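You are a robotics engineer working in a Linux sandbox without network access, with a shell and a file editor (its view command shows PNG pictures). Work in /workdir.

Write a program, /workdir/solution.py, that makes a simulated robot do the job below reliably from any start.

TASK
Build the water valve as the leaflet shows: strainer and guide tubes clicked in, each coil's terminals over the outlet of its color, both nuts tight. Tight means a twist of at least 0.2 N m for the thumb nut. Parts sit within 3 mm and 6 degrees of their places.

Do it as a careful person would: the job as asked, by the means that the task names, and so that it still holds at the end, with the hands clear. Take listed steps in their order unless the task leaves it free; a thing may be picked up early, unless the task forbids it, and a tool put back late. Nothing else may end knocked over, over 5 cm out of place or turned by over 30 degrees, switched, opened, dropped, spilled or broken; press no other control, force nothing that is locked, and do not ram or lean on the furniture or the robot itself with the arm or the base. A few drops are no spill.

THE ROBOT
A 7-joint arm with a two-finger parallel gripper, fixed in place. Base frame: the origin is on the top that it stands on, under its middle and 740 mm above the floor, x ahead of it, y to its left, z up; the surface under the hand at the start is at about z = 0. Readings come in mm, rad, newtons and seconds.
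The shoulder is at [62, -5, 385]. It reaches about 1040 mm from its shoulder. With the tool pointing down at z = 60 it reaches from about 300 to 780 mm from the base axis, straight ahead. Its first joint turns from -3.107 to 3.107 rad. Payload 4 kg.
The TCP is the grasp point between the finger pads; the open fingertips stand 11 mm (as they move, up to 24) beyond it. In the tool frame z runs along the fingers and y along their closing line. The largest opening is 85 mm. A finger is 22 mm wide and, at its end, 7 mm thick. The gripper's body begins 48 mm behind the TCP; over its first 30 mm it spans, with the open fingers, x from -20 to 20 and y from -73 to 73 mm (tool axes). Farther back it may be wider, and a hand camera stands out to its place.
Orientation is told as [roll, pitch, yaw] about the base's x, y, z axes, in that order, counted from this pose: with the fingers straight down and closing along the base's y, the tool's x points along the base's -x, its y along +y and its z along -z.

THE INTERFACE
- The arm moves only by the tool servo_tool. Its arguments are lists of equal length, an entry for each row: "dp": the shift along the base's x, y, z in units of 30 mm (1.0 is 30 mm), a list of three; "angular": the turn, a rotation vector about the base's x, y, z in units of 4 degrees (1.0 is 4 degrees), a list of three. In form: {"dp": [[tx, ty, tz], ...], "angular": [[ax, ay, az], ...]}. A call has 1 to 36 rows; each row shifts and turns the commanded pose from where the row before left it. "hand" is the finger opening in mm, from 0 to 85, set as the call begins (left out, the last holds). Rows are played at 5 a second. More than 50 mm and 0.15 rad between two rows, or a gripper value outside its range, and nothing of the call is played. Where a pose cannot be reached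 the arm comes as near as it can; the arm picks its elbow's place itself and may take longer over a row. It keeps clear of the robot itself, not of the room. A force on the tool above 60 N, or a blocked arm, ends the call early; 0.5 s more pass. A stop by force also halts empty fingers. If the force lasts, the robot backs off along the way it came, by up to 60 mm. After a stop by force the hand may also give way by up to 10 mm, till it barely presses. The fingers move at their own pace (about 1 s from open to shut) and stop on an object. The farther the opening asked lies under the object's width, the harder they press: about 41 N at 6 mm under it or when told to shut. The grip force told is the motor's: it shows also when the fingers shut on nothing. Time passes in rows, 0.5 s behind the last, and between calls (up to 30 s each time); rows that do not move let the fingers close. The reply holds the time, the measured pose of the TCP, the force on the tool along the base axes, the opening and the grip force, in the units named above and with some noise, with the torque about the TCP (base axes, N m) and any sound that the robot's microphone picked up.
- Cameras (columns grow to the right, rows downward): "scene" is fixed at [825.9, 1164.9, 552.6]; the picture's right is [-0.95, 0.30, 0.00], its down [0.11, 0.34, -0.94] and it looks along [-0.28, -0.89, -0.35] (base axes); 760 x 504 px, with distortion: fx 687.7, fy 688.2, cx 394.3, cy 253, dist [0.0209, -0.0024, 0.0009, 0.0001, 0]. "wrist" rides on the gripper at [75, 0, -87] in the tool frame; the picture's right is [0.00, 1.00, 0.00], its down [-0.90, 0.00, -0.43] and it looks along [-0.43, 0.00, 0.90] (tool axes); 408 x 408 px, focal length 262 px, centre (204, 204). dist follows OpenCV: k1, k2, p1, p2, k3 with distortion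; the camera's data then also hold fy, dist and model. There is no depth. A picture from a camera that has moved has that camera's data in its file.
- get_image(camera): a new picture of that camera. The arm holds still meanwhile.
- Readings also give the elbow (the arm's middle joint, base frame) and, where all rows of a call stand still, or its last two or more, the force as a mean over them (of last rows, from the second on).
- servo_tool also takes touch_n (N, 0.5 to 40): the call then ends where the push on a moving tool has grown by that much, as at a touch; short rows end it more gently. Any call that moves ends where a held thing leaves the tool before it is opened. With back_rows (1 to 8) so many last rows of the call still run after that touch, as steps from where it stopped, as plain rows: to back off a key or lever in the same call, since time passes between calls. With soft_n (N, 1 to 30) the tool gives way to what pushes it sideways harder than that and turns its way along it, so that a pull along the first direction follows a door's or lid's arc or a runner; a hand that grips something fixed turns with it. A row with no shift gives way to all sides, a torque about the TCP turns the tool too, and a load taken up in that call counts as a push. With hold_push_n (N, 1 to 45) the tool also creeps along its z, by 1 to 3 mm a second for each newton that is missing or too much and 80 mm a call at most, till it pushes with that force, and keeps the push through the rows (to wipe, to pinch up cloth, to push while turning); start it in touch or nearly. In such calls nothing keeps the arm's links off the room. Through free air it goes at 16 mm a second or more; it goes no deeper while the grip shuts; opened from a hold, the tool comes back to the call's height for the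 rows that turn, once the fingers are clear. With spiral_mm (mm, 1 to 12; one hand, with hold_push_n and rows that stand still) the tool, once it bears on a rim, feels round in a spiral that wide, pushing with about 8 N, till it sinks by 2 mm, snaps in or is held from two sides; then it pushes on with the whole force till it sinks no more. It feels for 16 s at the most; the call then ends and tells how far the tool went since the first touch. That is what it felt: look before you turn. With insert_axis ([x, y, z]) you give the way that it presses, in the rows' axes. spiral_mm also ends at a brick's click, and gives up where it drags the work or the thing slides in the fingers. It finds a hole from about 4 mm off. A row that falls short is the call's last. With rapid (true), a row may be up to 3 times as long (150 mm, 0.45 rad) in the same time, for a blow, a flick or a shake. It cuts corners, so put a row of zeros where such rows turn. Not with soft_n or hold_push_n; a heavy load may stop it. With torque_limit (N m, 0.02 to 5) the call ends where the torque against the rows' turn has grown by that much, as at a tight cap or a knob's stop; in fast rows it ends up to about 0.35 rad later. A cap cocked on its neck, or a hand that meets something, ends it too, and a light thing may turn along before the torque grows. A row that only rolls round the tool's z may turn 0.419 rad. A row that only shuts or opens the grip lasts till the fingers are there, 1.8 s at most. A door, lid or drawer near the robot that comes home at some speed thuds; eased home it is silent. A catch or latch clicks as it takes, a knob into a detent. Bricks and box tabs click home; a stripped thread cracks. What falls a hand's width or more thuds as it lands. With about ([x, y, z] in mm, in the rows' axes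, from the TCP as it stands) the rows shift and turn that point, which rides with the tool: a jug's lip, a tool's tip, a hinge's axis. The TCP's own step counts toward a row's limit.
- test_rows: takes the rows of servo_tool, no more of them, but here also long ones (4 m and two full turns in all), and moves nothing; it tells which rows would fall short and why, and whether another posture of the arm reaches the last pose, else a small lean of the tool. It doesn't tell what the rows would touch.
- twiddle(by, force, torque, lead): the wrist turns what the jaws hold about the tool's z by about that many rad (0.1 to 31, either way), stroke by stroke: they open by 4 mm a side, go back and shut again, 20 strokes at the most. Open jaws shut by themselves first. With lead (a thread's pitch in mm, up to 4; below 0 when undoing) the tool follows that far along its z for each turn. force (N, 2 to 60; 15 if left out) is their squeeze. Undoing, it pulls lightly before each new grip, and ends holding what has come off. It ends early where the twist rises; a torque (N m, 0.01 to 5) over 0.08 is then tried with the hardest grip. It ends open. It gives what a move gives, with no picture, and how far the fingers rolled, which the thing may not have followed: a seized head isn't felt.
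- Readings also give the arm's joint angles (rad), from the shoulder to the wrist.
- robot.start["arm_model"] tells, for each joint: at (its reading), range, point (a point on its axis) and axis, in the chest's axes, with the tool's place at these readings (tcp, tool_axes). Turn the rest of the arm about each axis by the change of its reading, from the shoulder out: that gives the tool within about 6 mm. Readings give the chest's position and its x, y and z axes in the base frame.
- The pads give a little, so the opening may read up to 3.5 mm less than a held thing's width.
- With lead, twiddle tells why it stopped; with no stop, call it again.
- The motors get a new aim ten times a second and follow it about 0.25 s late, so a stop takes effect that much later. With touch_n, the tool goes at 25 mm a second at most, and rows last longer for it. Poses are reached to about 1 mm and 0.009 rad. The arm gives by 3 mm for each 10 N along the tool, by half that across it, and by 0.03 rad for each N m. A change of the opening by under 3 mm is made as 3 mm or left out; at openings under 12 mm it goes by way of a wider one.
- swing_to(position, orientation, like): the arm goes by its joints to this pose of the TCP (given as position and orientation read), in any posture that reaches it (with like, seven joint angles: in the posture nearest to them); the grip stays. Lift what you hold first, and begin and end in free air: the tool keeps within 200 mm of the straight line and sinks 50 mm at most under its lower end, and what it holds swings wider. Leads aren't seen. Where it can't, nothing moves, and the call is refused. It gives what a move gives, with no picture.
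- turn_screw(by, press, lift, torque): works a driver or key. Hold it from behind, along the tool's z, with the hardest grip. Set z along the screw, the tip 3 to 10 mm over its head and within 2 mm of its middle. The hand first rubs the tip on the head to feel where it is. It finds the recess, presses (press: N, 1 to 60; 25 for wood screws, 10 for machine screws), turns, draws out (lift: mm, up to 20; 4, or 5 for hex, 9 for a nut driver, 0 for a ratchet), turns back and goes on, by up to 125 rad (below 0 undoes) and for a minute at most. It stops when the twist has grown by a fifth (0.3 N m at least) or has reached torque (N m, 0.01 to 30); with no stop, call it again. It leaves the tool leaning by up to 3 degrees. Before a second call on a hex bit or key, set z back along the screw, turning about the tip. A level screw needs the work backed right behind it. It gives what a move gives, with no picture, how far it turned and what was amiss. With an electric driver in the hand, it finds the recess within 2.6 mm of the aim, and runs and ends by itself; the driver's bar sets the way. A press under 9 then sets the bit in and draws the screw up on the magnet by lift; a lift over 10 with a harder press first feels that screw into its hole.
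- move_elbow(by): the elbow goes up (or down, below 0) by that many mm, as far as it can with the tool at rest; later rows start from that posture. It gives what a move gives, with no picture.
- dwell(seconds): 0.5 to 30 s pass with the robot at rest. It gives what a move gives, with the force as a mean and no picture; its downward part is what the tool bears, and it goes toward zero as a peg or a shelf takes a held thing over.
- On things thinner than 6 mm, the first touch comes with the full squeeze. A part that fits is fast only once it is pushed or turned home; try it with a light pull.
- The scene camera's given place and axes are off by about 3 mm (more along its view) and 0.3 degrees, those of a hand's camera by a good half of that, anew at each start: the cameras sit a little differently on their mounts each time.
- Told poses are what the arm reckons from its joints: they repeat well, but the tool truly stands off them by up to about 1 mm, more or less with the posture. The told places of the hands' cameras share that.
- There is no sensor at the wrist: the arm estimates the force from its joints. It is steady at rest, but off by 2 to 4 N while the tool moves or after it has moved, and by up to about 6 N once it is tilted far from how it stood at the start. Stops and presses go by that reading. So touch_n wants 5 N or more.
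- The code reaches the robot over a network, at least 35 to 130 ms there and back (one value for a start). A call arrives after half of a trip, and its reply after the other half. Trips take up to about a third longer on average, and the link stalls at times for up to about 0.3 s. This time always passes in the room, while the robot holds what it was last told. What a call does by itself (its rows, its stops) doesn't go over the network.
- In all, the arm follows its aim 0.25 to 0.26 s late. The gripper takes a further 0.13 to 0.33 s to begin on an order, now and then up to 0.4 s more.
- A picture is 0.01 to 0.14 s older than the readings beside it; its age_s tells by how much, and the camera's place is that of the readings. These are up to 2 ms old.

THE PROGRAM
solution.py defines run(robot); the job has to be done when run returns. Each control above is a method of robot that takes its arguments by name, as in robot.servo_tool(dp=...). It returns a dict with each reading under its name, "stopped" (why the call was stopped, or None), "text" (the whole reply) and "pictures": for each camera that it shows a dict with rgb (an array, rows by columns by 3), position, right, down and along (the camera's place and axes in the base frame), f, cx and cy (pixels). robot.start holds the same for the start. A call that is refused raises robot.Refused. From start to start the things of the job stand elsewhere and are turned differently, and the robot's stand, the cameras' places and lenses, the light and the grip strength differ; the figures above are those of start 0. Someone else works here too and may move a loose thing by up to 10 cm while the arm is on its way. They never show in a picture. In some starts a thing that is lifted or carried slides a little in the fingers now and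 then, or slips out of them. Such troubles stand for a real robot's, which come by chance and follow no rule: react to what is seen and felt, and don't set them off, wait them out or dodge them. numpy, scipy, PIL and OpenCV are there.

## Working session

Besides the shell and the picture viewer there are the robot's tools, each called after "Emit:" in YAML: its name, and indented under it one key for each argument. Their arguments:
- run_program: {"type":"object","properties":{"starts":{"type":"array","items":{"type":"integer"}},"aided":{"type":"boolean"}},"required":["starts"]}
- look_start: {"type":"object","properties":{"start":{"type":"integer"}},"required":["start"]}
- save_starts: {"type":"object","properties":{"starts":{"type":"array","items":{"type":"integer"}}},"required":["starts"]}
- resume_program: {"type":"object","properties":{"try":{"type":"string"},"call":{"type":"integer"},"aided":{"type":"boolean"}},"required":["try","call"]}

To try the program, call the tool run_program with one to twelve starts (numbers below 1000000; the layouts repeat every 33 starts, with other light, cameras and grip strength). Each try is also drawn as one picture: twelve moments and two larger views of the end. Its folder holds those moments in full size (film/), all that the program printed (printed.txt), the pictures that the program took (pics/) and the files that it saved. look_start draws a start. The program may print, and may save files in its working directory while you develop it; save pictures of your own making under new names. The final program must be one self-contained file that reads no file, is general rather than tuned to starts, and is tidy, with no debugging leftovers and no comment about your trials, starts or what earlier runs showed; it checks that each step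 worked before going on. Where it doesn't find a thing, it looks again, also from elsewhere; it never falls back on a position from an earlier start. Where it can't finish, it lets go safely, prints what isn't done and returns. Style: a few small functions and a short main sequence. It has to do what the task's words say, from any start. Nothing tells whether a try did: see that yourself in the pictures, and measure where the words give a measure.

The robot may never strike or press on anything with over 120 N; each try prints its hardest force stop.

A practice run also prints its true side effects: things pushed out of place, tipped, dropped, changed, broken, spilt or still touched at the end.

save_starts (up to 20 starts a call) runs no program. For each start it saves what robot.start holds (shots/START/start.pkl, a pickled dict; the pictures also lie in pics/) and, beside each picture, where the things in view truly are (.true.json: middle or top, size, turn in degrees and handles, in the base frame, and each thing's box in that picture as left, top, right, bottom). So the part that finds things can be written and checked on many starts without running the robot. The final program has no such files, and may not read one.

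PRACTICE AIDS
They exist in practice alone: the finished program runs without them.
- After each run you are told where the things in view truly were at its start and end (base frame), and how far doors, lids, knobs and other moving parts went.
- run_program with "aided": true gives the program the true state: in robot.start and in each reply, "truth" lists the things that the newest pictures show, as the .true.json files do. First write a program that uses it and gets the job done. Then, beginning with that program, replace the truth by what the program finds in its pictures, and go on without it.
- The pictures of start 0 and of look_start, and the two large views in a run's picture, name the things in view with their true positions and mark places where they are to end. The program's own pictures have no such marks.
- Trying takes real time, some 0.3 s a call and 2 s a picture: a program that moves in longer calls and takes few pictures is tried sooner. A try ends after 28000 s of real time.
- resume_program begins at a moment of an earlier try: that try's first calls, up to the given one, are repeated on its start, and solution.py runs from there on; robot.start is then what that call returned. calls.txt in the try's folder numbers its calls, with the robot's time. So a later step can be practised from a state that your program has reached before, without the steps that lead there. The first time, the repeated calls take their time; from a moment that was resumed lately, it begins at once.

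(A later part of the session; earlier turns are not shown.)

```bash
cd /workdir; cat src/40* src/50*
```

```text
# ---------------------------------------------------------------- finding things

def best_shifts(guesses, view, shifts, others=(), blur=1.0, spacing=3.0):
    """The guesses, each shifted to where its edges lie best on the picture's; those that explain most come first."""
    tried = []
    for guess in guesses:
        scores, _, count = edge_scores(guess, view, others, apply(turn(Z * heading(guess.pose[:, 0])), shifts), blur, spacing)
        offset = apply(turn(Z * heading(guess.pose[:, 0])), shifts[scores.argmax()])
        tried.append(((scores.max() - 0.15) * count, guess.moved(offset)))
    return [thing for gain, thing in sorted(tried, key=lambda entry: -entry[0]) if gain > 0]


def clearest(things, view, play):
    """Refines the things and gives the one that fits best, if it fits well."""
    fitted = [refine(thing, [view], play)[0] for thing in things]
    rated = [(np.sqrt(share) * scores[0], thing) for thing in fitted for scores, share, _ in [edge_scores(thing, view)]]
    score, thing = max(rated, key=lambda entry: entry[0], default=(0, None))
    return thing if score > 0.3 else None


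def find_valve(view):
    """Tries the valve's body at every blue or green spot, taking that for one of its outlets."""
    red, green, blue = np.log(view.smooth + 20).transpose(2, 0, 1)
    masks = {"green": green - np.maximum(red, blue) > 0.08, "blue": (blue - red > 0.4) & (blue > green)}
    guesses = [Thing("valve", shift(*spot[:2]) @ turn(Z * yaw) @ shift(-SEATS[colour], 39))
               for colour, mask in masks.items() for spot in view.ground(blobs(mask), 17) if 150 < norm(spot[:2]) < 850
               for yaw in rad(np.arange(0, 360, 5))]
    facing = [guess for guess in guesses if guess.pose[:3, 1] @ unit(guess.pose[:3, 3]) > -0.1]
    return clearest(best_shifts(facing, view, square(9, 3))[:6], view, slack(10, 10, yaw=5))


def find_beside(valve, kind, place, view):
    """Looks for the leaflet or the holder in a wide field about a place beside the valve."""
    guesses = [Thing(kind, valve.pose @ shift(*place) @ turn(Z * yaw)) for yaw in rad(np.arange(-24, 25, 2))]
    return clearest(best_shifts(guesses, view, square(160, 4), blur=1.2)[:2], view, slack(10, 10, yaw=5))


def paint_score(part, view, others):
    """How well the picture has the part's colours where the part would show them."""
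    shares = []
    for paint, points in part.shape.paints:
        points = apply(part.pose, points)
        points = points[view.sees(points, [part, *others])]
        if len(points) > 5:
            shares.append(sample(view.paints[paint], view.project(points)).mean())
    return np.mean(shares) if shares else 0.5


def match(part, view, others, leeway=0):
    """How well a part matches a picture, within some leeway, and how much that picture has to say about it."""
    size = view.pixel_size(part.middle)
    if size > 2.2 or not view.sees(apply(part.pose, part.shape.skin[::40])).any():
        return 0.0, 0.0
    shifts = square(leeway, 0.7 * size)
    scores, share, _ = edge_scores(part, view, others, shifts)
    paint = paint_score(part.moved(shifts[scores.argmax()]), view, others)
    return scores.max() * (0.3 + 0.7 * ramp(paint, 0, 0.6)), ramp(share, 0.3, 1) ** 2 / max(size, 0.7) ** 2


@functools.cache
def resting(kind, tilt):
    """The part's pose as it rests over the origin with its axis tilted by so many degrees."""
    pose = turn(X * rad(tilt))
    return shift(*-apply(pose, SHAPES[kind].middle)[:2], -apply(pose, SHAPES[kind].skin)[:, 2].min()) @ pose


def has_heading(part):
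    return part.kind in ("yoke", "holder") or "coil" in part.kind or 0.1 < part.tilt < 3


def spots(view, kind, known):
    """Pixels, the likeliest first, with this colour and with edges in several directions, outside the known things."""
    free = view.free.copy()
    for thing in known:
        on_plate = thing.kind in ("valve", "holder") and SHAPES[kind].size < 25
        view.cover(free, thing.shape.pieces[int(on_plate):], thing.pose, 3)
    field = view.edge_field(0) * (ramp(norm(view.edge_field(0), axis=2), 0.25, 0.6) * free)[..., None]
    size = 4 / view.pixel_size(view.ground(view.centre, 0))
    corner = cv2.GaussianBlur(norm(field, axis=2), (0, 0), size) - norm(cv2.GaussianBlur(field, (0, 0), size), axis=2)
    level = cv2.GaussianBlur(corner * free * view.paints.get(PARTS[kind].paint, 1), (0, 0), size)
    while level.max() > 0.025:
        pixel = cv2.minMaxLoc(level)[3]
        cv2.circle(level, pixel, round(5 * size), 0, -1)
        yield np.array(pixel)


def overlap(one, other):
    """Whether two things claim the same room."""
    return norm(one.middle - other.middle) < one.shape.size + other.shape.size and any(
        clearance(a.skin[::4], [b], 1) < -2.5 or b.kind != "valve" and b.shape.bounds.distance(apply(inv(b.pose), a.middle)) < 0
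        for a, b in ((one, other), (other, one)))


class Bench:
    """What is known of the things on the table."""

    def __init__(self, valve, leaflet):
        self.fixed = [valve, leaflet, Thing("prop", leaflet.pose), Thing("wall", leaflet.pose),
                      Thing("stand", np.eye(4)), Thing("mast", np.eye(4))]
        self.valve, self.built, self.loose, self.guesses, self.views = valve, [], [], [], []
        cells = apply(valve.pose, square(600, 40)) * (1, 1, 0) + Z * 15
        self.cells = np.array([cell for cell in cells[self.within(cells, 0.92)] if clearance(cell[None], self.fixed[1:]) > 10])
        self.seen = np.zeros(len(self.cells))

    @property
    def things(self):
        return self.fixed + self.built + self.loose

    def within(self, points, share=1.0):
        """Whether points lie in the field about the valve in which parts are looked for, or in its inner share."""
        return norm(apply(inv(self.valve.pose), points)[..., :2] / (600, 410), axis=-1) < share

    def besides(self, part):
        return [thing for thing in self.things if thing is not part and (thing not in self.loose or not overlap(thing, part))]

    def floor(self, point):
        """The height of the table, or of the plate that lies there."""
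        for thing in self.things:
            plate = thing.shape.pieces[0]
            if thing.kind in ("valve", "holder") and plate.distance(apply(inv(thing.pose), point) * (1, 1, 0)) <= 0:
                return plate.ends[1, 2]
        return 0.0

    def coverage(self, camera):
        """How well a camera shows each cell of the field."""
        return camera.sees(self.cells, self.fixed) * ramp(norm(self.cells - camera.eye, axis=1), 540, 370)

    def weigh(self, part, view):
        score, weight = match(part, view, self.besides(part), leeway=3)
        part.evidence = min(part.evidence + weight * (score - PARTS[part.kind].least), 0.6)
        return score

    def search(self, view, kind, pixel):
        """The ways in which a part of this kind may rest at this pixel."""
        for tilt in PARTS[kind].tilts:
            rest = Thing(kind, resting(kind, tilt))
            floor = self.floor(view.ground(pixel, rest.middle[2])) * (kind != "holder")
            place = view.ground(pixel, rest.middle[2] + floor)
            guess, size = rest.moved((*place[:2], floor)), view.pixel_size(place)
            if rest.shape.size > 50:
                shifts = np.array([(x, y, 0) for x in np.arange(-96, 97, 4) for y in np.arange(-21, 22, 3)])
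                guesses = [guess.moved(0, Z * yaw) for yaw in rad(np.arange(0, 180 if kind == "yoke" else 360, 4))]
                guesses = best_shifts(guesses, view, shifts, blur=1.5, spacing=7)[:3]
                guesses = best_shifts(guesses, view, square(3, size))[:1]
            else:
                guesses = [guess.moved(0, Z * yaw) for yaw in rad(np.arange(0, 360 if has_heading(guess) else 1, 15))]
                guesses = best_shifts(guesses, view, square(16, max(1.7 * size, 1.5)))[:1]
            for guess in guesses:
                guess = guess.moved(Z * (self.floor(guess.middle) - floor) * (kind != "holder"))
                yield refine(guess, [view], slack(4, 4, yaw=8 * has_heading(guess)))[0]

    def choose(self):
        """Keeps the guesses that explain most and leave each other room."""
        self.guesses = [guess for guess in self.guesses if guess.evidence > -0.3]
        self.loose = []
        for guess in sorted(self.guesses, key=lambda guess: -guess.evidence * guess.shape.size):
            if guess.evidence > 0.01 and not any(overlap(guess, part) for part in self.loose):
                self.loose.append(guess)

    def missing(self, kind, evidence=0.2):
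        return (PARTS[kind].count - sum(part.kind == kind for part in self.built)
                - sum(part.kind == kind and part.evidence > evidence for part in self.loose))

    def take_in(self, view):
        """Weighs what is known against a new picture, and looks for further parts in it."""
        self.views = self.views[-12:] + [view]
        self.seen += self.coverage(view)
        scores = {guess: self.weigh(guess, view) for guess in self.guesses}
        self.choose()
        for kind, spec in PARTS.items():
            known = self.fixed + self.built + [part for part in self.loose if part.evidence > 0.2 or
                                               scores.get(part, 1) > PARTS[part.kind].least + 0.1]
            for pixel in itertools.islice(spots(view, kind, known), 12 * (self.missing(kind) > 0)):
                place, fresh = view.ground(pixel, 12), [p for p in self.loose if p.kind == kind and p not in scores]
                if view.pixel_size(place) < 2 and self.within(place) and clearance(place[None], fresh, 20) > 15:
                    for part in self.search(view, kind, pixel):
                        self.consider(part, view)

    def consider(self, part, view):
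        score, weight = match(part, view, self.besides(part))
        if weight and score > PARTS[part.kind].least - 0.04 and not any(overlap(part, t) for t in self.fixed + self.built):
            for earlier in self.views:
                self.weigh(part, earlier)
            self.guesses.append(part)
            self.choose()

    def forget(self, part, reach=0.0):
        """Drops a part that has left its place, and what was seen of the table within reach of it."""
        self.guesses = [guess for guess in self.guesses if guess is not part and not overlap(guess, part)]
        self.seen[norm(self.cells - part.middle, axis=1) < reach] = 0
        self.views = []
        self.choose()

    def add(self, part):
        part.evidence = 0.3
        self.guesses.append(part)
        self.choose()


# ---------------------------------------------------------------- planning a move

# In the part's frame, `take` is the tool's pose as the fingers close and `tool` its pose once they hold.
# `rest` is the part's pose over the origin when it is let go.
Grip = collections.namedtuple("Grip", "take tool rest width opening")
Move = collections.namedtuple("Move", "grip way places")
BACK = 50  # the hand looks at a part from this far before it takes it
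HOVER = 14  # and at the part when it is this far from touching down


def bearings(part, tilt, fitting):
    """Ways to turn the tool to a part that is to be let go with this tilt, each with a cost.

    The tool spins about the part's axis and leans about the closing line. The yoke may also roll into the grip.
    """
    spins = (0, 180) if part.kind == "yoke" or fitting and "coil" in part.kind else range(0, 360, 15)
    leans = range(-30, 31, 5) if fitting else range(-175, 181, 5)
    rolls = (0, -5, 5, -12, 12, -20, 20) if part.kind == "yoke" else (0,)
    for spin, lean, roll in itertools.product(rad(spins), rad(leans), rad(rolls)):
        spun = shift(z=9) @ turn(X * roll) @ shift(z=-9) @ turn(Z * spin)
        taking = part.pose @ spun @ turn(Y * lean) @ DOWN
        if lean_of(taking) < rad(66) and abs(taking[2, 1]) < 0.55:
            rest = resting(part.kind, tilt) @ turn(Z * np.copysign(np.pi / 2, lean)) if tilt else np.eye(4)
            both = np.array([lean_of(taking), lean_of(rest @ turn(Y * lean) @ DOWN)])
            if both[1] < rad(71):
                cost = 1.5 * both.sum() + 2 * both @ both + 6 * abs(taking[2, 1]) + 6 * abs(roll)
                yield (spun, spin, lean, rest), taking, cost


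@functools.cache
def pinch(hold, lean, floors, aside):
    """The leaning tool's pose that has most of the hold between the pads, and the length that it holds.

    The hand stays above the `floors`, each given as the bottom row of a pose of the part over it.
    """
    turned, tip = turn(Y * lean) @ DOWN, fingertip(hold.width)
    skin, pad = apply(turned, hand_skin(hold.width + 10)), apply(turned, fingers(round(hold.width)).pieces[0].hull)
    x, depth, z = (grid.ravel() for grid in np.meshgrid(np.arange(-8, 9, 2), np.arange(0, 10, 1.0),
                                                        np.arange(hold.low - 8, hold.high + 1)))
    origins = Z * z[:, None] - apply(turned, np.stack([x, 0 * x, tip - depth], 1))
    gap = np.min([origins @ up + height + (skin @ up).min() for *up, height in floors], axis=0)
    free = (origins[:, 2] + pad[:, 2].min() > hold.above - 0.01) & (gap > 0.5)
    axis = (Z * spread(hold.low, hold.high, 1)[:, None] - origins[:, None]) @ turned[:3, :3]
    inside = np.minimum(11 - abs(axis[..., 0]), np.minimum(tip - axis[..., 2] + 2, axis[..., 2] - tip + 37))
    held = ramp(inside, 1.5, 4).mean(1) * (hold.high - hold.low) * free
    best = np.argmax(np.minimum(held, 16) - 0.6 * abs(x - aside) - 2 * ramp(gap, 3, 0) - 100 * ~free)
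    return shift(*origins[best]) @ turned, held[best]


def room_cost(tool, width, opening, things):
    """The price of little room for the hand, open and shut; infinite where there is none."""
    room = clearance(apply(tool, np.vstack([hand_skin(opening), fingers(round(width)).skin[:300]])), things, 9)
    return 4 * ((9 - room) / 6) ** 2 if room > 1.5 else np.inf


def cheapest(options, price):
    """Options in the order of their whole cost. Each comes with a first cost, and `price` adds the rest lazily."""
    queue = [(cost, False, number, option) for number, (option, cost) in enumerate(options)]
    heapq.heapify(queue)
    while queue and queue[0][0] < np.inf:
        cost, priced, number, option = heapq.heappop(queue)
        if priced:
            yield option
        else:
            option, extra = price(option)
            heapq.heappush(queue, (cost + extra, True, number, option))


def way_cost(arm, start, goal):
    """The price of the way from start to goal, and of an awkward posture there."""
    before, after, stretch = arm.joints.rough(start), arm.joints.rough(goal), arm.joints.stretch(goal)
    return (0.25 * abs(after - before).max() + norm(goal[:3, 2:] - start[:3, 2:], axis=0) @ (0.25, 0.001)
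            + 0.1 * abs(after[6]) + ramp(stretch, 330, 250) * lean_of(goal))


def grips(arm, bench, part, tilt, fitting):
    """Grips that have room where the part is, the best first."""
    others, on_floor = bench.besides(part), raised(part.pose, -bench.floor(part.middle))

    def price(option):
        hold, (spun, spin, lean, rest) = option
        floors = tuple(tuple(pose[2].round(2)) for pose in (on_floor @ spun, rest))
        wanted, priced = min(9, 0.8 * (hold.high - max(hold.low, hold.above))), [(None, np.inf)]
        for aside, extra in itertools.product((0, -6, 6), (18, 8)):
            tool, held = pinch(hold, lean, floors, aside)
            taking = part.pose @ spun @ tool
            if held < 0.5 * wanted or not all(arm.joints.within_reach(taking @ shift(z=-z)) for z in (0, BACK)):
                break
            room = room_cost(taking, hold.width, hold.width + extra, others)
            grip = Grip(spun @ tool, turn(Z * spin) @ tool, rest @ turn(-Z * spin * bool(tilt)), hold.width, hold.width + extra)
            priced.append((grip, room + (extra < 18) + abs(aside) / 5 + 4 * max(0, 1 - held / wanted)))
            if room < 1:
                break
        return min(priced, key=lambda entry: entry[1])

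    holds = list(enumerate(HOLDS[part.kind][:1 if fitting else None]))
    return cheapest([((hold, bearing), cost + 2 * rank + way_cost(arm, arm.pose, taking))
                     for bearing, taking, cost in bearings(part, tilt, fitting) for rank, hold in holds], price)


def roomy(arm, start, grip, places, things):
    """Of the places (each with a cost) where a part may be let go, those that leave the hand room, the best first."""
    def price(place):
        tool = place @ grip.rest @ grip.tool
        if not all(arm.joints.within_reach(raised(tool, up)) for up in (0, 60)):
            return None, np.inf
        cost = room_cost(tool, grip.width, grip.width + 9, things)
        return place, cost if cost == np.inf else cost + room_cost(tool @ shift(z=-BACK), grip.width, grip.width + 9, things)

    return cheapest([(place, cost + way_cost(arm, start, place @ grip.rest @ grip.tool)) for place, cost in places], price)


def clear_spots(bench, part):
    """A few clear spots of the table, handy to the part, the valve and the arm, each with a cost."""
    points = apply(bench.valve.pose, square(390, 30)) * (1, 1, 0)
    points = points[bench.within(points, 0.65) & (abs(norm(points, axis=1) - 530) < 170)]
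    room = np.array([clearance(point + np.outer([12, 40], Z), bench.besides(part), 90) for point in points])
    costs = (norm(points - part.middle, axis=1) + norm(points - bench.valve.middle, axis=1)
             + abs(norm(points, axis=1) - 540)) / 800 + (90 - room) / 20
    chosen = []
    for index in np.argsort(costs):
        if room[index] > 35 and len(chosen) < 8 and all(norm(points[index] - spot) > 70 for spot, _ in chosen):
            chosen.append((points[index], costs[index]))
    return chosen


def layovers(arm, bench, part, tilt):
    """Places to set a part down with this tilt. One that is left lying must be easy to stand up from there."""
    for spot, cost in clear_spots(bench, part):
        for yaw in range(0, 360, 30):
            place = shift(*spot) @ turn(Z * rad(yaw))
            next_tool = place @ shift(0, -12, 22) @ turn(X * rad(52)) @ turn(Z * rad(-90)) @ DOWN
            if not tilt or (place[:3, 1] @ unit(spot) > 0.3 and arm.joints.within_reach(next_tool @ shift(z=-BACK)) and
                            clearance(apply(next_tool @ shift(z=-12), hand_skin(35)), bench.besides(part)) > 12):
                yield place, cost


def carried(grip, kind):
    """The skin of the hand with the part in it."""
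    return np.vstack([hand_skin(grip.width), apply(inv(grip.tool), SHAPES[kind].skin[::4])])


def plan_carry(arm, start, angles, kind, grip, places, height, things):
    """The first of the places that the held part can be brought down on from this height, and the way there."""
    for place in places:
        goal = place @ grip.rest @ grip.tool
        way = arm.joints.plan(start, angles, raised(goal, height), carried(grip, kind), things)
        leave = [goal, *line(goal, goal @ shift(z=-BACK), 20), *arm.joints.column(goal @ shift(z=-BACK), 220)]
        if (way and arm.joints.follow(way.angles, leave) is not None
                and all(clearance(apply(pose, hand_skin(grip.width + 9)), things) > 1 for pose in leave)):
            return place, way
    return None


def plan_move(arm, bench, part, places, height, tilt=0, fitting=False):
    """A way to take the part and to bring it down on one of the places from this height; None if there is none."""
    others = bench.besides(part)
    pairs = ((grip, list(itertools.islice(roomy(arm, part.pose @ grip.take, grip, places, others), 6)))
             for grip in itertools.islice(grips(arm, bench, part, tilt, fitting), 200))
    for grip, options in itertools.islice((pair for pair in pairs if pair[1]), 25):
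        tool = part.pose @ grip.take
        look = arm.plan(tool @ shift(z=-BACK), hand_skin(grip.opening), bench.things)
        angles = arm.joints.follow(look.angles, line(tool @ shift(z=-BACK), tool)) if look else None
        if angles is not None and plan_carry(arm, tool, angles, part.kind, grip, options, height, others):
            return Move(grip, look, places)
    return None


def plan_fitting(arm, bench, part, step):
    """A move that takes the part straight into the valve, or None."""
    turns = (0,) if "coil" in part.kind else (0, 180) if part.kind == "yoke" else range(0, 360, 15)
    places = [(bench.valve.pose @ shift(*step.place) @ turn(Z * yaw), 0) for yaw in rad(turns)]
    return plan_move(arm, bench, part, places, step.entry + HOVER, fitting=True) if part.tilt < 0.2 else None


def plan_layover(arm, bench, part):
    """A move that sets the part down on a clear spot, as nearly upright as it can, or None."""
    moves = (plan_move(arm, bench, part, list(layovers(arm, bench, part, tilt)), HOVER, tilt)
             for tilt in PARTS[part.kind].tilts if rad(tilt) < part.tilt + 0.3)
    return next(filter(None, moves), None)
```

```bash
cd /workdir; cat src/60* src/70*
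```

```text
# ---------------------------------------------------------------- looking round

def overhead(arm, point, height, spin):
    """The tool straight down at a height over a point, spun from where the last joint is at its middle."""
    return shift(*point[:2], height) @ turn(Z * (heading(point - arm.joints.shoulder) + spin + np.pi)) @ DOWN


def set_up(arm):
    """Finds the valve and the leaflet, and learns from the valve how the hand's camera truly sits."""
    scene = View(arm.robot.start["pictures"]["scene"])
    valve = find_valve(scene)
    leaflet = valve and find_beside(valve, "leaflet", (0, 195), scene)
    if not leaflet:
        raise Trouble("the valve and its leaflet were not found")
    things, views, fits = Bench(valve, leaflet).things, [], []
    away = valve.middle - arm.joints.shoulder
    over = arm.joints.shoulder + away * max(1, 280 / norm(away[:2]))
    for spin in np.array([2, 0, -2]) * np.sign(arm.angles[6]):
        way = arm.plan(overhead(arm, over, 150, spin), hand_skin(85), things)
        if way:
            arm.travel(way)
            views.append(arm.view())
            guesses = [valve.moved(0, Z * yaw) for yaw in rad([-2, 0, 2])]
            fits.append(clearest(best_shifts(guesses, views[-1], square(16, 1.5))[:2], views[-1], slack(5, 5, yaw=3)))
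    fits = [fit for fit in fits if fit]
    if not fits:
        raise Trouble("the hand's camera does not show the valve")
    middle = fits[0].moved(np.mean([fit.middle for fit in fits], axis=0) - fits[0].middle)
    close, arm.offset = refine(middle, views, slack(10, 10, yaw=3), reaches=(5, 3, 2, 1.5, 1.5, 1.5),
                               mount=slack(2, 2, 2, 0.3, 0.3, 0.3))
    bench = Bench(close, Thing("leaflet", close.pose @ inv(valve.pose) @ leaflet.pose))
    views = [view.at(view.pose @ arm.offset) for view in views]
    floor = bench.cells * (1, 1, 0)
    arm.wood = np.median(np.vstack([sample(view.chroma, view.project(floor[bench.coverage(view) > 0.5])) for view in views]), 0)
    for view in views:
        view.tell_paints(arm.wood)
        bench.take_in(view)
    return bench


def survey(arm, bench, done, height=230):
    """Takes pictures of the field, where least of it has been seen, till `done` or nothing is left to see."""
    poses = [overhead(arm, point, height, spin) for point in bench.cells[::5] for spin in np.arange(-2.5, 2.6, 1)]
    poses = [pose for pose in poses if arm.joints.within_reach(pose)
             and clearance(apply(pose, hand_skin(85)[::5]), bench.fixed) > 25]
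    view = arm.view()
    bench.take_in(view)
    gains = np.array([bench.coverage(view.at(pose @ inv(arm.pose) @ view.pose)) for pose in poses])
    for _ in range(16):
        gain = gains @ 0.2 ** bench.seen
        if done(gain.max()):
            return
        best = np.argsort(-gain / [1 + way_cost(arm, arm.pose, pose) for pose in poses])[:12]
        arm.travel(next(filter(None, (arm.plan(poses[i], hand_skin(85), bench.things) for i in best)), None), hand=85.0)
        bench.take_in(arm.view())


def all_found(bench, gain):
    return gain < 3 or gain < 14 and all(bench.missing(kind, 0.06) <= 0 for kind in PARTS)


def candidates(bench, kind):
    """The loose parts of a kind: the clearly seen ones first, and of those the nearest to the valve."""
    return sorted((part for part in bench.loose if part.kind == kind),
                  key=lambda part: (-min(part.evidence, 0.1), norm(part.middle - bench.valve.middle)))


def look_down(arm, bench, point, distance=180):
    """A picture from straight above a point."""
    tools = [overhead(arm, point, 0, spin) @ turn(Y * lean) for spin in np.arange(-2.75, 2.8, 0.5) for lean in (0, 0.25, 0.5)]
    tools = [shift(*point + Z * distance - apply(tool, arm.eye)) @ tool for tool in tools]
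    tools = sorted(filter(arm.joints.within_reach, tools), key=lambda tool: way_cost(arm, arm.pose, tool))
    arm.travel(next(filter(None, (arm.plan(tool, hand_skin(arm.width), bench.things) for tool in tools)), None))
    return arm.view()


def relocate(part, view, others, yaws=range(-12, 13, 4)):
    """The part as a close picture shows it, or None where it is not at its place."""
    guesses = [part.moved(0, Z * yaw) for yaw in rad(yaws if has_heading(part) else [0])]
    play = slack(2, 2, 2, 4, 4, 4) if part.tilt > 0.3 else slack(2, 2, 0.3, yaw=4 * has_heading(part))
    fits = [refine(guess, [view], play, others)[0] for guess in best_shifts(guesses, view, square(9, 1), others)[:2]]
    score, found = max(((match(fit, view, others)[0], fit) for fit in fits), key=lambda pair: pair[0], default=(0, None))
    return found if score > PARTS[part.kind].least - 0.05 else None


def find_in_hand(part, tool, view, others, squash):
    """The held part as the picture shows it. It may have slid or tipped between the pads, and a soft one is squashed."""
    axes, rated = tool[:3, :3].T, []
    pinched = inv(part.pose) @ tool @ np.diag([1, squash, 1, 1]) @ inv(tool) @ part.pose
    slides = np.array([(x, 0, z) for x in np.arange(-10, 10.1, 0.5) for z in range(-4, 13, 2)])
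    for pitch in range(-21, 22, 3):
        guess = Thing(part.kind, part.pose @ pinched).moved(0, axes[1] * rad(pitch))
        scores, _, count = edge_scores(guess, view, others, slides @ axes)
        scores = scores - (abs(slides) @ (0.08, 0, 0.2) + 0.2 * abs(pitch)) / np.sqrt(count + 1)
        rated.append((scores.max(), guess.moved(slides[scores.argmax()] @ axes)))
    play = np.vstack([slack(0.7, 0.3, 0.3, 0.3, 0.7) @ np.kron(np.eye(2), axes),
                      np.append(0 * Z, part.pose[:3, 2] * (0.1 if "coil" in part.kind else 0.01 * has_heading(part)))])
    found = refine(max(rated, key=lambda pair: pair[0])[1], [view], play, others, (5, 3, 2, 1.5, 1.5))[0]
    return Thing(part.kind, found.pose @ inv(pinched)), edge_scores(found, view, others)[0][0]


# ---------------------------------------------------------------- handling parts

def check_place(bench, part, view, **options):
    """Sets a part's pose right by a close picture. True if the part is there and has hardly moved."""
    found = relocate(part, view, bench.besides(part), **options)
    bench.forget(part, 0 if found else 160)
    same = found and norm(found.middle - part.middle) < 6 and norm(rotation_between(part.pose, found.pose)) < 0.25
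    if found:
        part.pose = found.pose
        bench.add(part)
    else:
        print(f"the {part.kind} is not where it was seen")
    bench.take_in(view)
    return same


def approach(arm, bench, part, move):
    """Goes to the part and looks at it closely. True if it lies as the move was planned for."""
    arm.travel(move.way, hand=move.grip.opening)
    return (check_place(bench, part, arm.view(), **{"yaws": [0]} if "coil" in part.kind else {})
            and room_cost(part.pose @ move.grip.take, move.grip.width, move.grip.opening, bench.besides(part)) < np.inf)


def take(arm, bench, part, grip):
    """Closes the fingers on the part, and notes the grip as it came out."""
    goal = part.pose @ grip.take
    arm.move(goal @ shift(z=12 - BACK))
    if arm.move(goal, touch_n=8):
        arm.move(raised(arm.pose, 1.5))
    arm.set_fingers(max(grip.width - 6, 0))
    off = inv(goal) @ arm.pose
    tool = grip.tool @ shift(off[0, 3], 0, off[2, 3]) @ turn(Y * rotation_between(np.eye(4), off)[1])
    arm.load = part.kind, grip._replace(tool=tool)
    taken = arm.holds and arm.width < grip.width + 2
    bench.forget(part, 0 if taken else 160)
    if not taken:
        let_go(arm)
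        raise Trouble(f"the fingers did not close on the {part.kind}")


def let_go(arm):
    (_, grip), arm.load = arm.load, None
    arm.set_fingers(grip.width + 9)
    arm.move(arm.pose @ shift(z=-BACK))


def carry(arm, bench, places, height):
    """Takes the held part to the best of the places, and stays this high over it. Gives that place."""
    options = itertools.islice(roomy(arm, arm.pose, arm.load[1], places, bench.things), 12)
    place, way = plan_carry(arm, arm.pose, arm.angles, *arm.load, options, height, bench.things) or (None, None)
    arm.travel(way)
    return place


def sight(arm, bench):
    """Learns from a picture how the part now sits in the fingers. Gives the picture and the part."""
    (kind, grip), view = arm.load, arm.view()
    if not arm.holds:
        raise Trouble(f"the {kind} is no longer in the fingers")
    squash = min(1, (arm.width + 1) / grip.width)
    part, score = find_in_hand(Thing(kind, arm.pose @ inv(grip.tool)), arm.pose, view, bench.things, squash)
    arm.load = kind, grip._replace(tool=inv(part.pose) @ arm.pose)
    return view, part


def set_down(arm, bench, places):
    place = carry(arm, bench, places, HOVER)
    sight(arm, bench)
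    kind, grip = arm.load
    goal = place @ grip.rest @ grip.tool
    arm.move(raised(goal, -3), touch_n=6)
    bench.add(Thing(kind, shift(*arm.pose[:2, 3] - goal[:2, 3]) @ place @ grip.rest))
    let_go(arm)


def seat(arm, kind, goal):
    """Lowers the held part into its place. True if it went in, and with a snap where it has to click."""
    arm.heard, level = "", goal[2, 3] + PROUD.get(kind, 0) + 2.5
    arm.move(raised(goal, -1), touch_n=7)
    DEV("lowered", arm, goal)
    if arm.pose[2, 3] > level:
        arm.press(10, spiral_mm=2.5)
        DEV("spiral", arm, goal)
    if kind not in ("strainer", "tube") or arm.pose[2, 3] > level:
        return arm.pose[2, 3] < level
    for options in ({}, {"spiral_mm": 2.5}, {}):
        if "snap" not in arm.heard:
            arm.press(45, **options)
            DEV("pressed", arm, goal)
    return "snap" in arm.heard


def fit(arm, bench, step, places):
    """Puts the held part into the valve, lets go of it and looks whether it sits right."""
    place = carry(arm, bench, places, step.entry + HOVER)
    for _ in range(4):
        view, part = sight(arm, bench)
        valve = refine(bench.valve, [view], slack(1.5, 1.5, 1, 0.2, 0.2, 0.3), [part, *bench.built, *bench.loose])[0]
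        DEV("valve %s" % (valve.pose - bench.valve.pose)[:3, 3], arm)
        part, grip = Thing(step.kind, valve.pose @ inv(bench.valve.pose) @ place), arm.load[1]
        goal = part.pose @ grip.tool
        if room_cost(raised(goal, 2), grip.width, grip.width + 6, bench.things) == np.inf:
            raise Trouble(f"the {step.kind} has slid too far in the fingers")
        arm.move(raised(goal, step.entry + 3))
        if seat(arm, step.kind, goal):
            if step.kind == "nut" and lean_of(arm.pose) < 0.035:
                arm.load = None
                return part
            released = arm.pose
            let_go(arm)
            found = relocate(part, arm.view(), bench.things)
            if step.kind in PROUD or found and norm(rotation_between(part.pose, found.pose)) < rad(2.5):
                return part
            tool = inv((found or part).pose) @ released
            take(arm, bench, found or part, grip._replace(take=tool, tool=tool))
            if not found:
                let_go(arm)
                return part
        arm.move(raised(goal, step.entry + HOVER))
    raise Trouble(f"the {step.kind} does not go home")


def best_arc(arm, bench, nut):
    """The longest run of tool poses that goes clockwise round the nut with reach and room."""
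    hold, runs = HOLDS["nut"][0], []

    def usable(pose):
        return (arm.joints.within_reach(pose) and arm.joints.posture(pose) is not None
                and room_cost(pose, hold.width, hold.width + 12, bench.besides(nut)) < np.inf)

    for lean in rad([0, -20, 20, -30, 30]):
        tool = pinch(hold, lean, ((0, 0, 1, 0),), 0)[0]
        poses = [nut.pose @ turn(-Z * spin) @ tool for spin in rad(range(0, 720, 6))]
        runs += [list(run) for good, run in itertools.groupby(poses, usable) if good]
        if runs and not lean:
            break
    longest = max(runs, key=len, default=[])
    return longest[max(0, len(longest) // 2 - 12):][:24]


def turn_by_strokes(arm, arc):
    """Turns a nut with a leaning hand, to and fro along the arc. True once two strokes running have met the twist."""
    width, stalled = HOLDS["nut"][0].width, False
    for _ in range(600 // len(arc)):
        arm.set_fingers(width - 6)
        stopped = arm.play([raised(pose, -0.05 * row) for row, pose in enumerate(arc[1:])], torque_limit=TIGHT)
        reached = int(np.argmin([norm(rotation_between(arm.pose, pose)) for pose in arc]))
        DEV("stroke %d/%d M%s" % (reached, len(arc), arm.reading["moment"]), arm, arc[reached])
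        arm.set_fingers(width + 12)
        if stopped and stalled and reached < 6:
            return True
        stalled = stopped
        arm.play(arc[reached::-1])
    return False


def twiddle(arm):
    """Turns a nut with the wrist. True once it has run down and the twist has risen."""
    rolled = 0
    for _ in range(8):
        stopped = arm.call("twiddle", by=31, force=20, torque=TIGHT, lead=1)
        rolled += arm.reading["fingers rolled"]
        if stopped and "twist" in stopped and rolled > 20:
            return True
    return False


def tighten(arm, bench, nut):
    """Screws down a nut that sits on its stud. The hand may still be holding it, upright."""
    if not arm.holds:
        arc = best_arc(arm, bench, nut)
        if len(arc) < 4:
            raise Trouble("there is no room to turn the nut")
        start = arc[0] if lean_of(arc[0]) > 0.1 else raised(arc[len(arc) // 2], PROUD["nut"])
        arm.travel(arm.plan(start @ shift(z=-BACK), hand_skin(36), bench.things), hand=36.0)
        arm.move(start)
    tight = twiddle(arm) if lean_of(arm.pose) < 0.1 else turn_by_strokes(arm, arc)
    arm.move(arm.pose @ shift(z=-BACK))
    relocate(nut, arm.view(), bench.besides(nut))
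    if not tight:
        raise Trouble("the nut does not get tight")


def free_hand(arm, bench):
    """Sets down what the hand still holds after a mishap, or notes where to look for what it has lost."""
    if arm.load:
        kind, grip = arm.load
        part = Thing(kind, arm.pose @ inv(grip.tool))
        if arm.holds:
            set_down(arm, bench, list(layovers(arm, bench, part, 0)))
        else:
            arm.load = None
            bench.forget(Thing(kind, raised(part.pose, -part.middle[2])), 250)


def pick(arm, bench, kind):
    """The part of this kind to go for next. Parts that have got lost are looked for first."""
    for _ in range(2):
        if bench.missing(kind, 0.06) > 0:
            survey(arm, bench, lambda gain: gain < 3 or bench.missing(kind, 0.06) <= 0)
        for part in candidates(bench, kind):
            if "coil" in kind:
                check_place(bench, part, look_down(arm, bench, part.middle), yaws=range(0, 360, 4))
            if part in bench.loose:
                return part
            raise Trouble(f"the {kind} has gone from its place")
        bench.seen[:] = 0
    raise Trouble(f"no {kind} was found")


def advance(arm, bench, step):
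    """Fits a part for the step, or sets it down so that it is easier to fit."""
    part = pick(arm, bench, step.kind)
    fitting = plan_fitting(arm, bench, part, step)
    move = fitting or plan_layover(arm, bench, part)
    if not move:
        raise Trouble(f"there is no way to take the {part.kind}")
    if approach(arm, bench, part, move):
        take(arm, bench, part, move.grip)
        if fitting:
            bench.built.append(fit(arm, bench, step, move.places))
        else:
            set_down(arm, bench, move.places)


def do_step(arm, bench, step):
    built = len(bench.built)
    for _ in range(10):
        try:
            free_hand(arm, bench)
            advance(arm, bench, step)
        except Trouble as trouble:
            print(trouble)
        if len(bench.built) > built:
            return step.kind == "nut" and tighten(arm, bench, bench.built[-1])
    raise Trouble(f"the {step.kind} could not be fitted")
```

```bash
cd /workdir; cat dev.py devhooks.py devlog.py replay.py; cat tmp/d.sh tmp/v.py tmp/c2.py; ls runs | tail -30; du -sh runs; df -h . | tail -1
```

```text
"""dev harness: logging, checkpoints, resume"""
import sys,time,pickle,os,traceback,glob,types
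import valve as M
from valve import *
import devlog
np.set_printoptions(suppress=True,linewidth=200,precision=1)
STD=('time','position','orientation','ft_force','moment','width','finger_force','joint angles','elbow','chest position','chest axes','mean force',"joints allow a turn about the tool's z of")
R=None; F=None
def say(*a):
    print('[%d %.0fs]'%(R.n,R.time),*a,file=F,flush=True)
def extra(r): return ' / '.join(l for l in r.get('text','').split('\n') if l.split(':')[0] not in STD)
class Robot(devlog.Logged):
    time=0
    def _put(s,name,kw,r):
        super()._put(name,kw,r); s.time=r.get('time',s.time)
        if R and name!='get_image' and (extra(r) or r.get('stopped')): say('   ',name,{k:v for k,v in kw.items() if k not in('dp','angular','like','position','orientation')},'->',extra(r).split('; the commanded')[0][:400])
def DEV(tag,arm,seated=None):
    e=(arm.pose[:3,3]-seated[:3,3]) if seated is not None else ''
    say(tag,e,np.degrees(rotation_between(seated,arm.pose)) if seated is not None else '','F',arm.reading['ft_force'],'w',arm.width,arm.reading['finger_force'])
M.DEV=DEV
def T(t): return '%s%s t%.0f'%(t.kind,t.middle.round(0),np.degrees(t.tilt)) if t is not None else None
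def wrapf(name,after):
    f=getattr(M,name)
    def g(*a,**k):
        t0=time.time(); r=f(*a,**k)
        try: after(r,time.time()-t0,*a,**k)
        except Exception: traceback.print_exc(file=F)
        return r
    setattr(M,name,g)
def state(arm,bench):
    return dict(offset=arm.offset,eye=arm.eye,valve=bench.valve.pose,leaflet=bench.fixed[1].pose,wood=arm.wood,seen=bench.seen,built=[(t.kind,t.pose) for t in bench.built],guesses=[(t.kind,t.pose,t.evidence) for t in bench.guesses])
def restore(S,arm):
    arm.offset=S['offset']; b=Bench(Thing('valve',S['valve']),Thing('leaflet',S['leaflet'])); arm.wood=S['wood']; b.seen=S['seen']; b.built=[Thing(*t) for t in S['built']]
    for k,p,e in S['guesses']: t=Thing(k,p); t.evidence=e; b.guesses.append(t)
    b.choose(); return b
def hooks():
    import devhooks; devhooks.install(sys.modules[__name__])
def begin(robot,limit=900):
    global R,F
    F=open('dev.txt','w'); R=Robot(robot,limit); M.print=lambda *a: (say('PRINT',*a),print(*a)); hooks(); return R
def resumed(robot):
    """the checkpoint that fits this start, if it is a resumed one"""
    st=robot.start
    if st.get('time',0)<1: return None
    C=[(norm(np.array(S['position'])-st['position'])+abs(S['time']-st['time'])/8+100*abs(np.array(S['q'])-st['joint angles']).max(),f,S) for f in glob.glob('/workdir/runs/*/ck_*.pkl') for S in [pickle.load(open(f,'rb'))]]
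    d,f,S=min(C,key=lambda c:c[0]); print('checkpoint',f[14:],round(d,1))
    if d>12: raise SystemExit('no checkpoint')
    return S
def with_model(st,S):
    pose=shift(*st['position'])@turn(Rotation.from_euler('xyz',st['orientation']).as_rotvec())@DOWN
    return {**st,**S['model'],'pictures':{'wrist':{'position':apply(pose,S.get('eye',(75,0,-87)))}}}
def checkpoint(arm,bench):
    S=state(arm,bench); S.update(position=arm.reading['position'],q=arm.angles,time=arm.reading['time'],model={k:R.start[k] for k in('arm_model','chest position')})
    pickle.dump(S,open('ck_%04d.pkl'%R.n,'wb'))
from valve import *
def install(D):
    say,T,R=D.say,D.T,D.R
    def reloc(r,dt,part,view,others,**k):
        R.note('relocate',kind=part.kind,before=part.pose,after=None if r is None else r.pose,cam=view.pose)
        say('relocate',T(part),'->',None if r is None else '%s %s score %.2f'%((r.middle-part.middle).round(1),np.degrees(rotation_between(part.pose,r.pose)).round(0),match(r,view,others)[0]))
    D.wrapf('relocate',reloc)
    def plan(r,dt,arm,bench,part,places,height,tilt=0,fitting=False):
        g=r and r.grip
        say('plan',T(part),'fit' if fitting else 'tilt%d'%tilt,'%.0fs'%dt,g and 'lean %.0f/%.0f w%.0f/%.0f tcp%s'%(np.degrees(lean_of(part.pose@g.take)),np.degrees(lean_of(g.rest@g.tool)),g.width,g.opening,g.tool[:3,3].round(0)))
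    D.wrapf('plan_move',plan)
    def take(r,dt,arm,bench,part,grip): say('took',part.kind,'w',arm.width,'f',arm.reading['finger_force'],'off',(inv(part.pose@grip.take)@arm.pose)[:3,3].round(1))
    D.wrapf('take',take)
    f=D.M.sight
    def sight(arm,bench):
        kind,g=arm.load; view,part=f(arm,bench); tool=arm.load[1].tool
        R.note('show',things=[(kind,part.pose)])
        say('sight',kind,'moved(tool axes)',(apply(inv(tool),SHAPES[kind].middle)-apply(inv(g.tool),SHAPES[kind].middle)).round(1),np.degrees(rotation_between(inv(g.tool),inv(tool))).round(1),'w',arm.width,'score %.2f'%match(part,view,bench.things)[0])
        return view,part
    D.M.sight=sight
"""dev wrapper: logs all calls and replies to log.pkl in the run folder"""
import pickle, time
class Logged:
    def __init__(s,robot,limit=1500):
        s._r=robot; s.start=robot.start; s.Refused=robot.Refused; s._f=open('log.pkl','wb'); s.n=0; s._limit=limit; s._t0=time.time()
        s._put('start',{},robot.start)
    def _put(s,name,kw,r):
        r=dict(r); r['pictures']={c:{k:v for k,v in p.items()} for c,p in r.get('pictures',{}).items()}
        pickle.dump((s.n,name,kw,r,time.time()-s._t0),s._f); s._f.flush()
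    def note(s,tag,**data):
        pickle.dump((s.n,'note',dict(tag=tag,**data),{},time.time()-s._t0),s._f); s._f.flush()
    def __getattr__(s,name):
        def call(**kw):
            if s.n>=s._limit: raise SystemExit('dev call limit')
            r=getattr(s._r,name)(**kw); s.n+=1; s._put(name,kw,r); return r
        return call
def read(run):
    import glob
    f=open((glob.glob(f'/workdir/runs/{run}/log.pkl')+glob.glob(f'/workdir/runs/{run}*/log.pkl'))[0],'rb'); out=[]
    while True:
        try: out.append(pickle.load(f))
        except EOFError: return out
"""replay a logged run offline from a checkpoint: replay(run, call) -> arm, bench"""
import sys,os,pickle,glob,types
import dev as D, valve as M, devlog
from offv import *
class End(BaseException): pass
class Fake:
    Refused=KeyError
    def __init__(s,L,n):
        s.L={m:(name,kw,r) for m,name,kw,r,t in L if name!='note'}; s.n=n; s.start={**s.L[0][2],**s.L[n][2]}; s.time=0
    def note(s,*a,**k): pass
    def __getattr__(s,name):
        def call(**kw):
            s.n+=1
            if s.n not in s.L or s.L[s.n][0]!=name: raise End(f'{s.n} {name} vs {s.L.get(s.n,[0])[0]}')
            r=s.L[s.n][2]; s.time=r.get('time',s.time); return r
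        return call
def replay(run,n=0,quiet=False):
    R=Fake(devlog.read(run),n); D.R=R; D.F=open(os.devnull,'w') if quiet else sys.stdout; 
    if not hasattr(D,'hooked'): D.hooks(); D.hooked=1
    if not n: return R,Arm(R),None
    S=pickle.load(open(f'/workdir/runs/{run}/ck_{n:04d}.pkl','rb')); R.start=D.with_model(R.start,S); arm=Arm(R); return R,arm,D.restore(S,arm)
def views(run,ck=None):
    """call number -> (arm pose, width, view) of all wrist pictures"""
    L=devlog.read(run); S=pickle.load(open(sorted(glob.glob(f'/workdir/runs/{run}/ck_*.pkl'))[0],'rb'))
    arm=Arm(types.SimpleNamespace(start=D.with_model(L[0][3],S))); arm.offset=S['offset']; out={}
    for n,name,kw,r,t in L:
        if 'position' in r: arm.reading=r
        if 'wrist' in r.get('pictures',{}): v=arm.view(r['pictures']['wrist']); v.tell_paints(S['wood']); v.tool=arm.pose; v.width=arm.width; out[n]=v
    return out
#!/bin/bash
grep -v '^ \|^Trace' /workdir/runs/$1/dev.txt | cut -c1-${2:-230}
from replay import *
run=sys.argv[1]; V=views(run); ims=[]
L=devlog.read(run); S=pickle.load(open(sorted(glob.glob(f'/workdir/runs/{run}/ck_*.pkl'))[0],'rb'))
notes={}
for n,name,kw,r,t in L:
    if name=='note': notes.setdefault(n,[]).append(kw)
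for n in map(int,sys.argv[2].split(',')):
    v=V[n]; th=[]
    for k in notes.get(n,[]):
        if k['tag']=='sight': th+=[Thing('valve',k['valve']),Thing(k['kind'],k['pose']@inv(k['tool']))]
        if k['tag']=='relocate': th+=[Thing(k['kind'],k['after'] if k['after'] is not None else k['before'])]
        if k['tag']=='show': th+=[Thing(*t) for t in k['things']]
    if len(sys.argv)>4: th=[]
    z=float(sys.argv[3]) if len(sys.argv)>3 else 3; im=overlay(v,th,zoom=z,step=5)
    c=(v.project(apply(v.tool,[0,0,45.]))*z).astype(int); h=210
    y0=int(np.clip(c[1]-h,0,im.shape[0]-2*h)); x0=int(np.clip(c[0]-h,0,im.shape[1]-2*h))
    im=im[y0:y0+2*h,x0:x0+2*h].copy() if z>1.1 else im; cv2.putText(im,str(n),(4,16),0,.6,(255,255,0),2); ims.append(im)
off.save('tmp/a.png',off.grid(ims,min(len(ims),3)))
from replay import *
def notes(run):
    N={}
    for n,name,kw,r,t in devlog.read(run):
        if name=='note': N.setdefault(n,[]).append(kw)
    return N
if __name__=='__main__':
    R,arm,b=replay('016_start0',36,True); V=views('016_start0'); N=notes('016_start0')
    p=Thing(*N[46][0]['things'][0]); v=V[46]
    print(match(p,v,[]),[(t.kind,t.middle.round(),round(t.evidence,2),round(match(p,v,[t])[0],2)) for t in b.things if match(p,v,[t])[0]<.5],[D.T(t) for t in b.loose])
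    print(edge_scores(p,v),paint_score(p,v,[]),v.pixel_size(p.middle))
    V=views('015_start0'); N=notes('015_start0')
    for n in (102,124,147):
        p=Thing(*N[n][0]['things'][0]); v=V[n]
        print(n,[(y,int(1000*edge_scores(p.moved(0,Z*rad(y)),v,(),square(.5,.25))[0].max())) for y in range(-9,10)])
        for s in (2,4,8): print('   ',s,np.degrees(rotation_between(p.pose,refine(p,[v],slack(.7,.5,.3,yaw=s),reaches=(6,4,3,2,1.5))[0].pose)))
002_start1
004_start14
005_start0
006_start1
007_start1
008_start16
008_start17
008_start3
008_start30
009_start9
010_start0
011_start0
012_start0
013_start0
014_start0
015_start0
016_start0
017_start0
017_start12
017_start15
017_start19
017_start2
017_start24
017_start26
017_start3
017_start30
017_start5
017_start7
017_start9
1.1G	runs
/dev/vda        252G  2.5G   79G   4% /
```

```bash
cd /workdir; cat tmp/slips.py; PYTHONPATH=$PYTHONPATH:tmp python tmp/slips.py 017 2>&1 | cut -c1-220 | head -60
```

```text
from offv import *
import glob,sys
for d in sorted(glob.glob(f'runs/{sys.argv[1]}_start*')):
    run=d[5:]; L=[e for e in devlog.read(run) if e[1]!='note']; prev=None; takes=0; out=[]
    for n,name,kw,r,t in L:
        if 'position' not in r: continue
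        if name=='servo_tool' and 'hand' in kw and r['finger_force']>2: takes+=1; tk=r
        if 'left the tool' in r['text']:
            P=pose_of(r); out.append(f"   n{n} take#{takes} {name} {len(kw.get('dp',[]))} rows {r['stopped'][:16]!r} w{tk['width']} f{tk['finger_force']} dt{r['time']-tk['time']:.1f} z {tk['position'][2]:.0f}->{prev['position'][2]:.0f}->{r['position'][2]:.0f} dxy{norm(np.subtract(r['position'],tk['position'])[:2]):.0f} lean{np.degrees(lean_of(P)):.0f} {'thud' if 'thud' in r['text'] else ''}")
        prev=r
    print(run,'takes',takes,'real %.0f min'%(L[-1][4]/60)); print('\n'.join(out)) if out else 0
017_start0 takes 7 real 18 min
   n150 take#7 swing_to 0 rows 'the held thing l' w10.1 f23.4 dt4.9 z 45->149->146 dxy364 lean0 thud
017_start12 takes 4 real 13 min
017_start15 takes 22 real 75 min
   n147 take#6 servo_tool 7 rows 'stopped in row 7' w10.0 f24.5 dt2.1 z 45->45->180 dxy1 lean0 thud
   n203 take#10 swing_to 0 rows 'the held thing l' w10.0 f25.3 dt10.9 z 28->91->260 dxy110 lean70 thud
   n419 take#22 servo_tool 7 rows 'stopped in row 6' w30.0 f21.7 dt2.0 z 38->38->176 dxy1 lean0 
017_start19 takes 29 real 60 min
   n176 take#8 swing_to 0 rows 'the held thing l' w9.9 f24.1 dt3.2 z 44->111->112 dxy208 lean0 
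   n187 take#9 servo_tool 7 rows 'stopped in row 7' w9.9 f24.2 dt12.8 z 27->200->43 dxy104 lean70 
   n337 take#15 swing_to 0 rows 'the held thing l' w14.7 f47.7 dt12.3 z 25->154->248 dxy311 lean52 thud
   n353 take#16 servo_tool 10 rows 'stopped in row 9' w33.7 f35.9 dt2.8 z 31->31->223 dxy0 lean39 
   n494 take#24 swing_to 0 rows 'the held thing l' w29.9 f46.2 dt5.9 z 38->200->200 dxy98 lean0 thud
017_start2 takes 0 real 6 min
017_start24 takes 18 real 32 min
   n124 take#6 swing_to 0 rows 'the held thing l' w10.1 f21.9 dt2.9 z 44->111->112 dxy100 lean0 
   n133 take#7 swing_to 0 rows 'the held thing l' w9.7 f23.7 dt3.9 z 28->111->107 dxy93 lean19 
   n144 take#8 servo_tool 9 rows 'stopped in row 5' w10.1 f25.3 dt11.6 z 27->260->147 dxy114 lean71 thud
   n249 take#13 servo_tool 5 rows 'stopped in row 5' w14.8 f41.9 dt1.5 z 31->31->130 dxy0 lean2 
017_start26 takes 3 real 42 min
   n60 take#2 servo_tool 5 rows 'stopped in row 4' w23.6 f20.3 dt1.9 z 30->30->124 dxy0 lean15 
017_start3 takes 22 real 53 min
   n231 take#12 servo_tool 8 rows 'stopped in row 8' w14.8 f34.4 dt2.9 z 25->25->200 dxy1 lean48 thud
017_start30 takes 5 real 60 min
   n90 take#4 swing_to 0 rows 'the held thing l' w11.0 f5.6 dt2.6 z 32->110->110 dxy0 lean0 
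017_start5 takes 2 real 28 min
017_start7 takes 25 real 55 min
017_start9 takes 28 real 38 min
```

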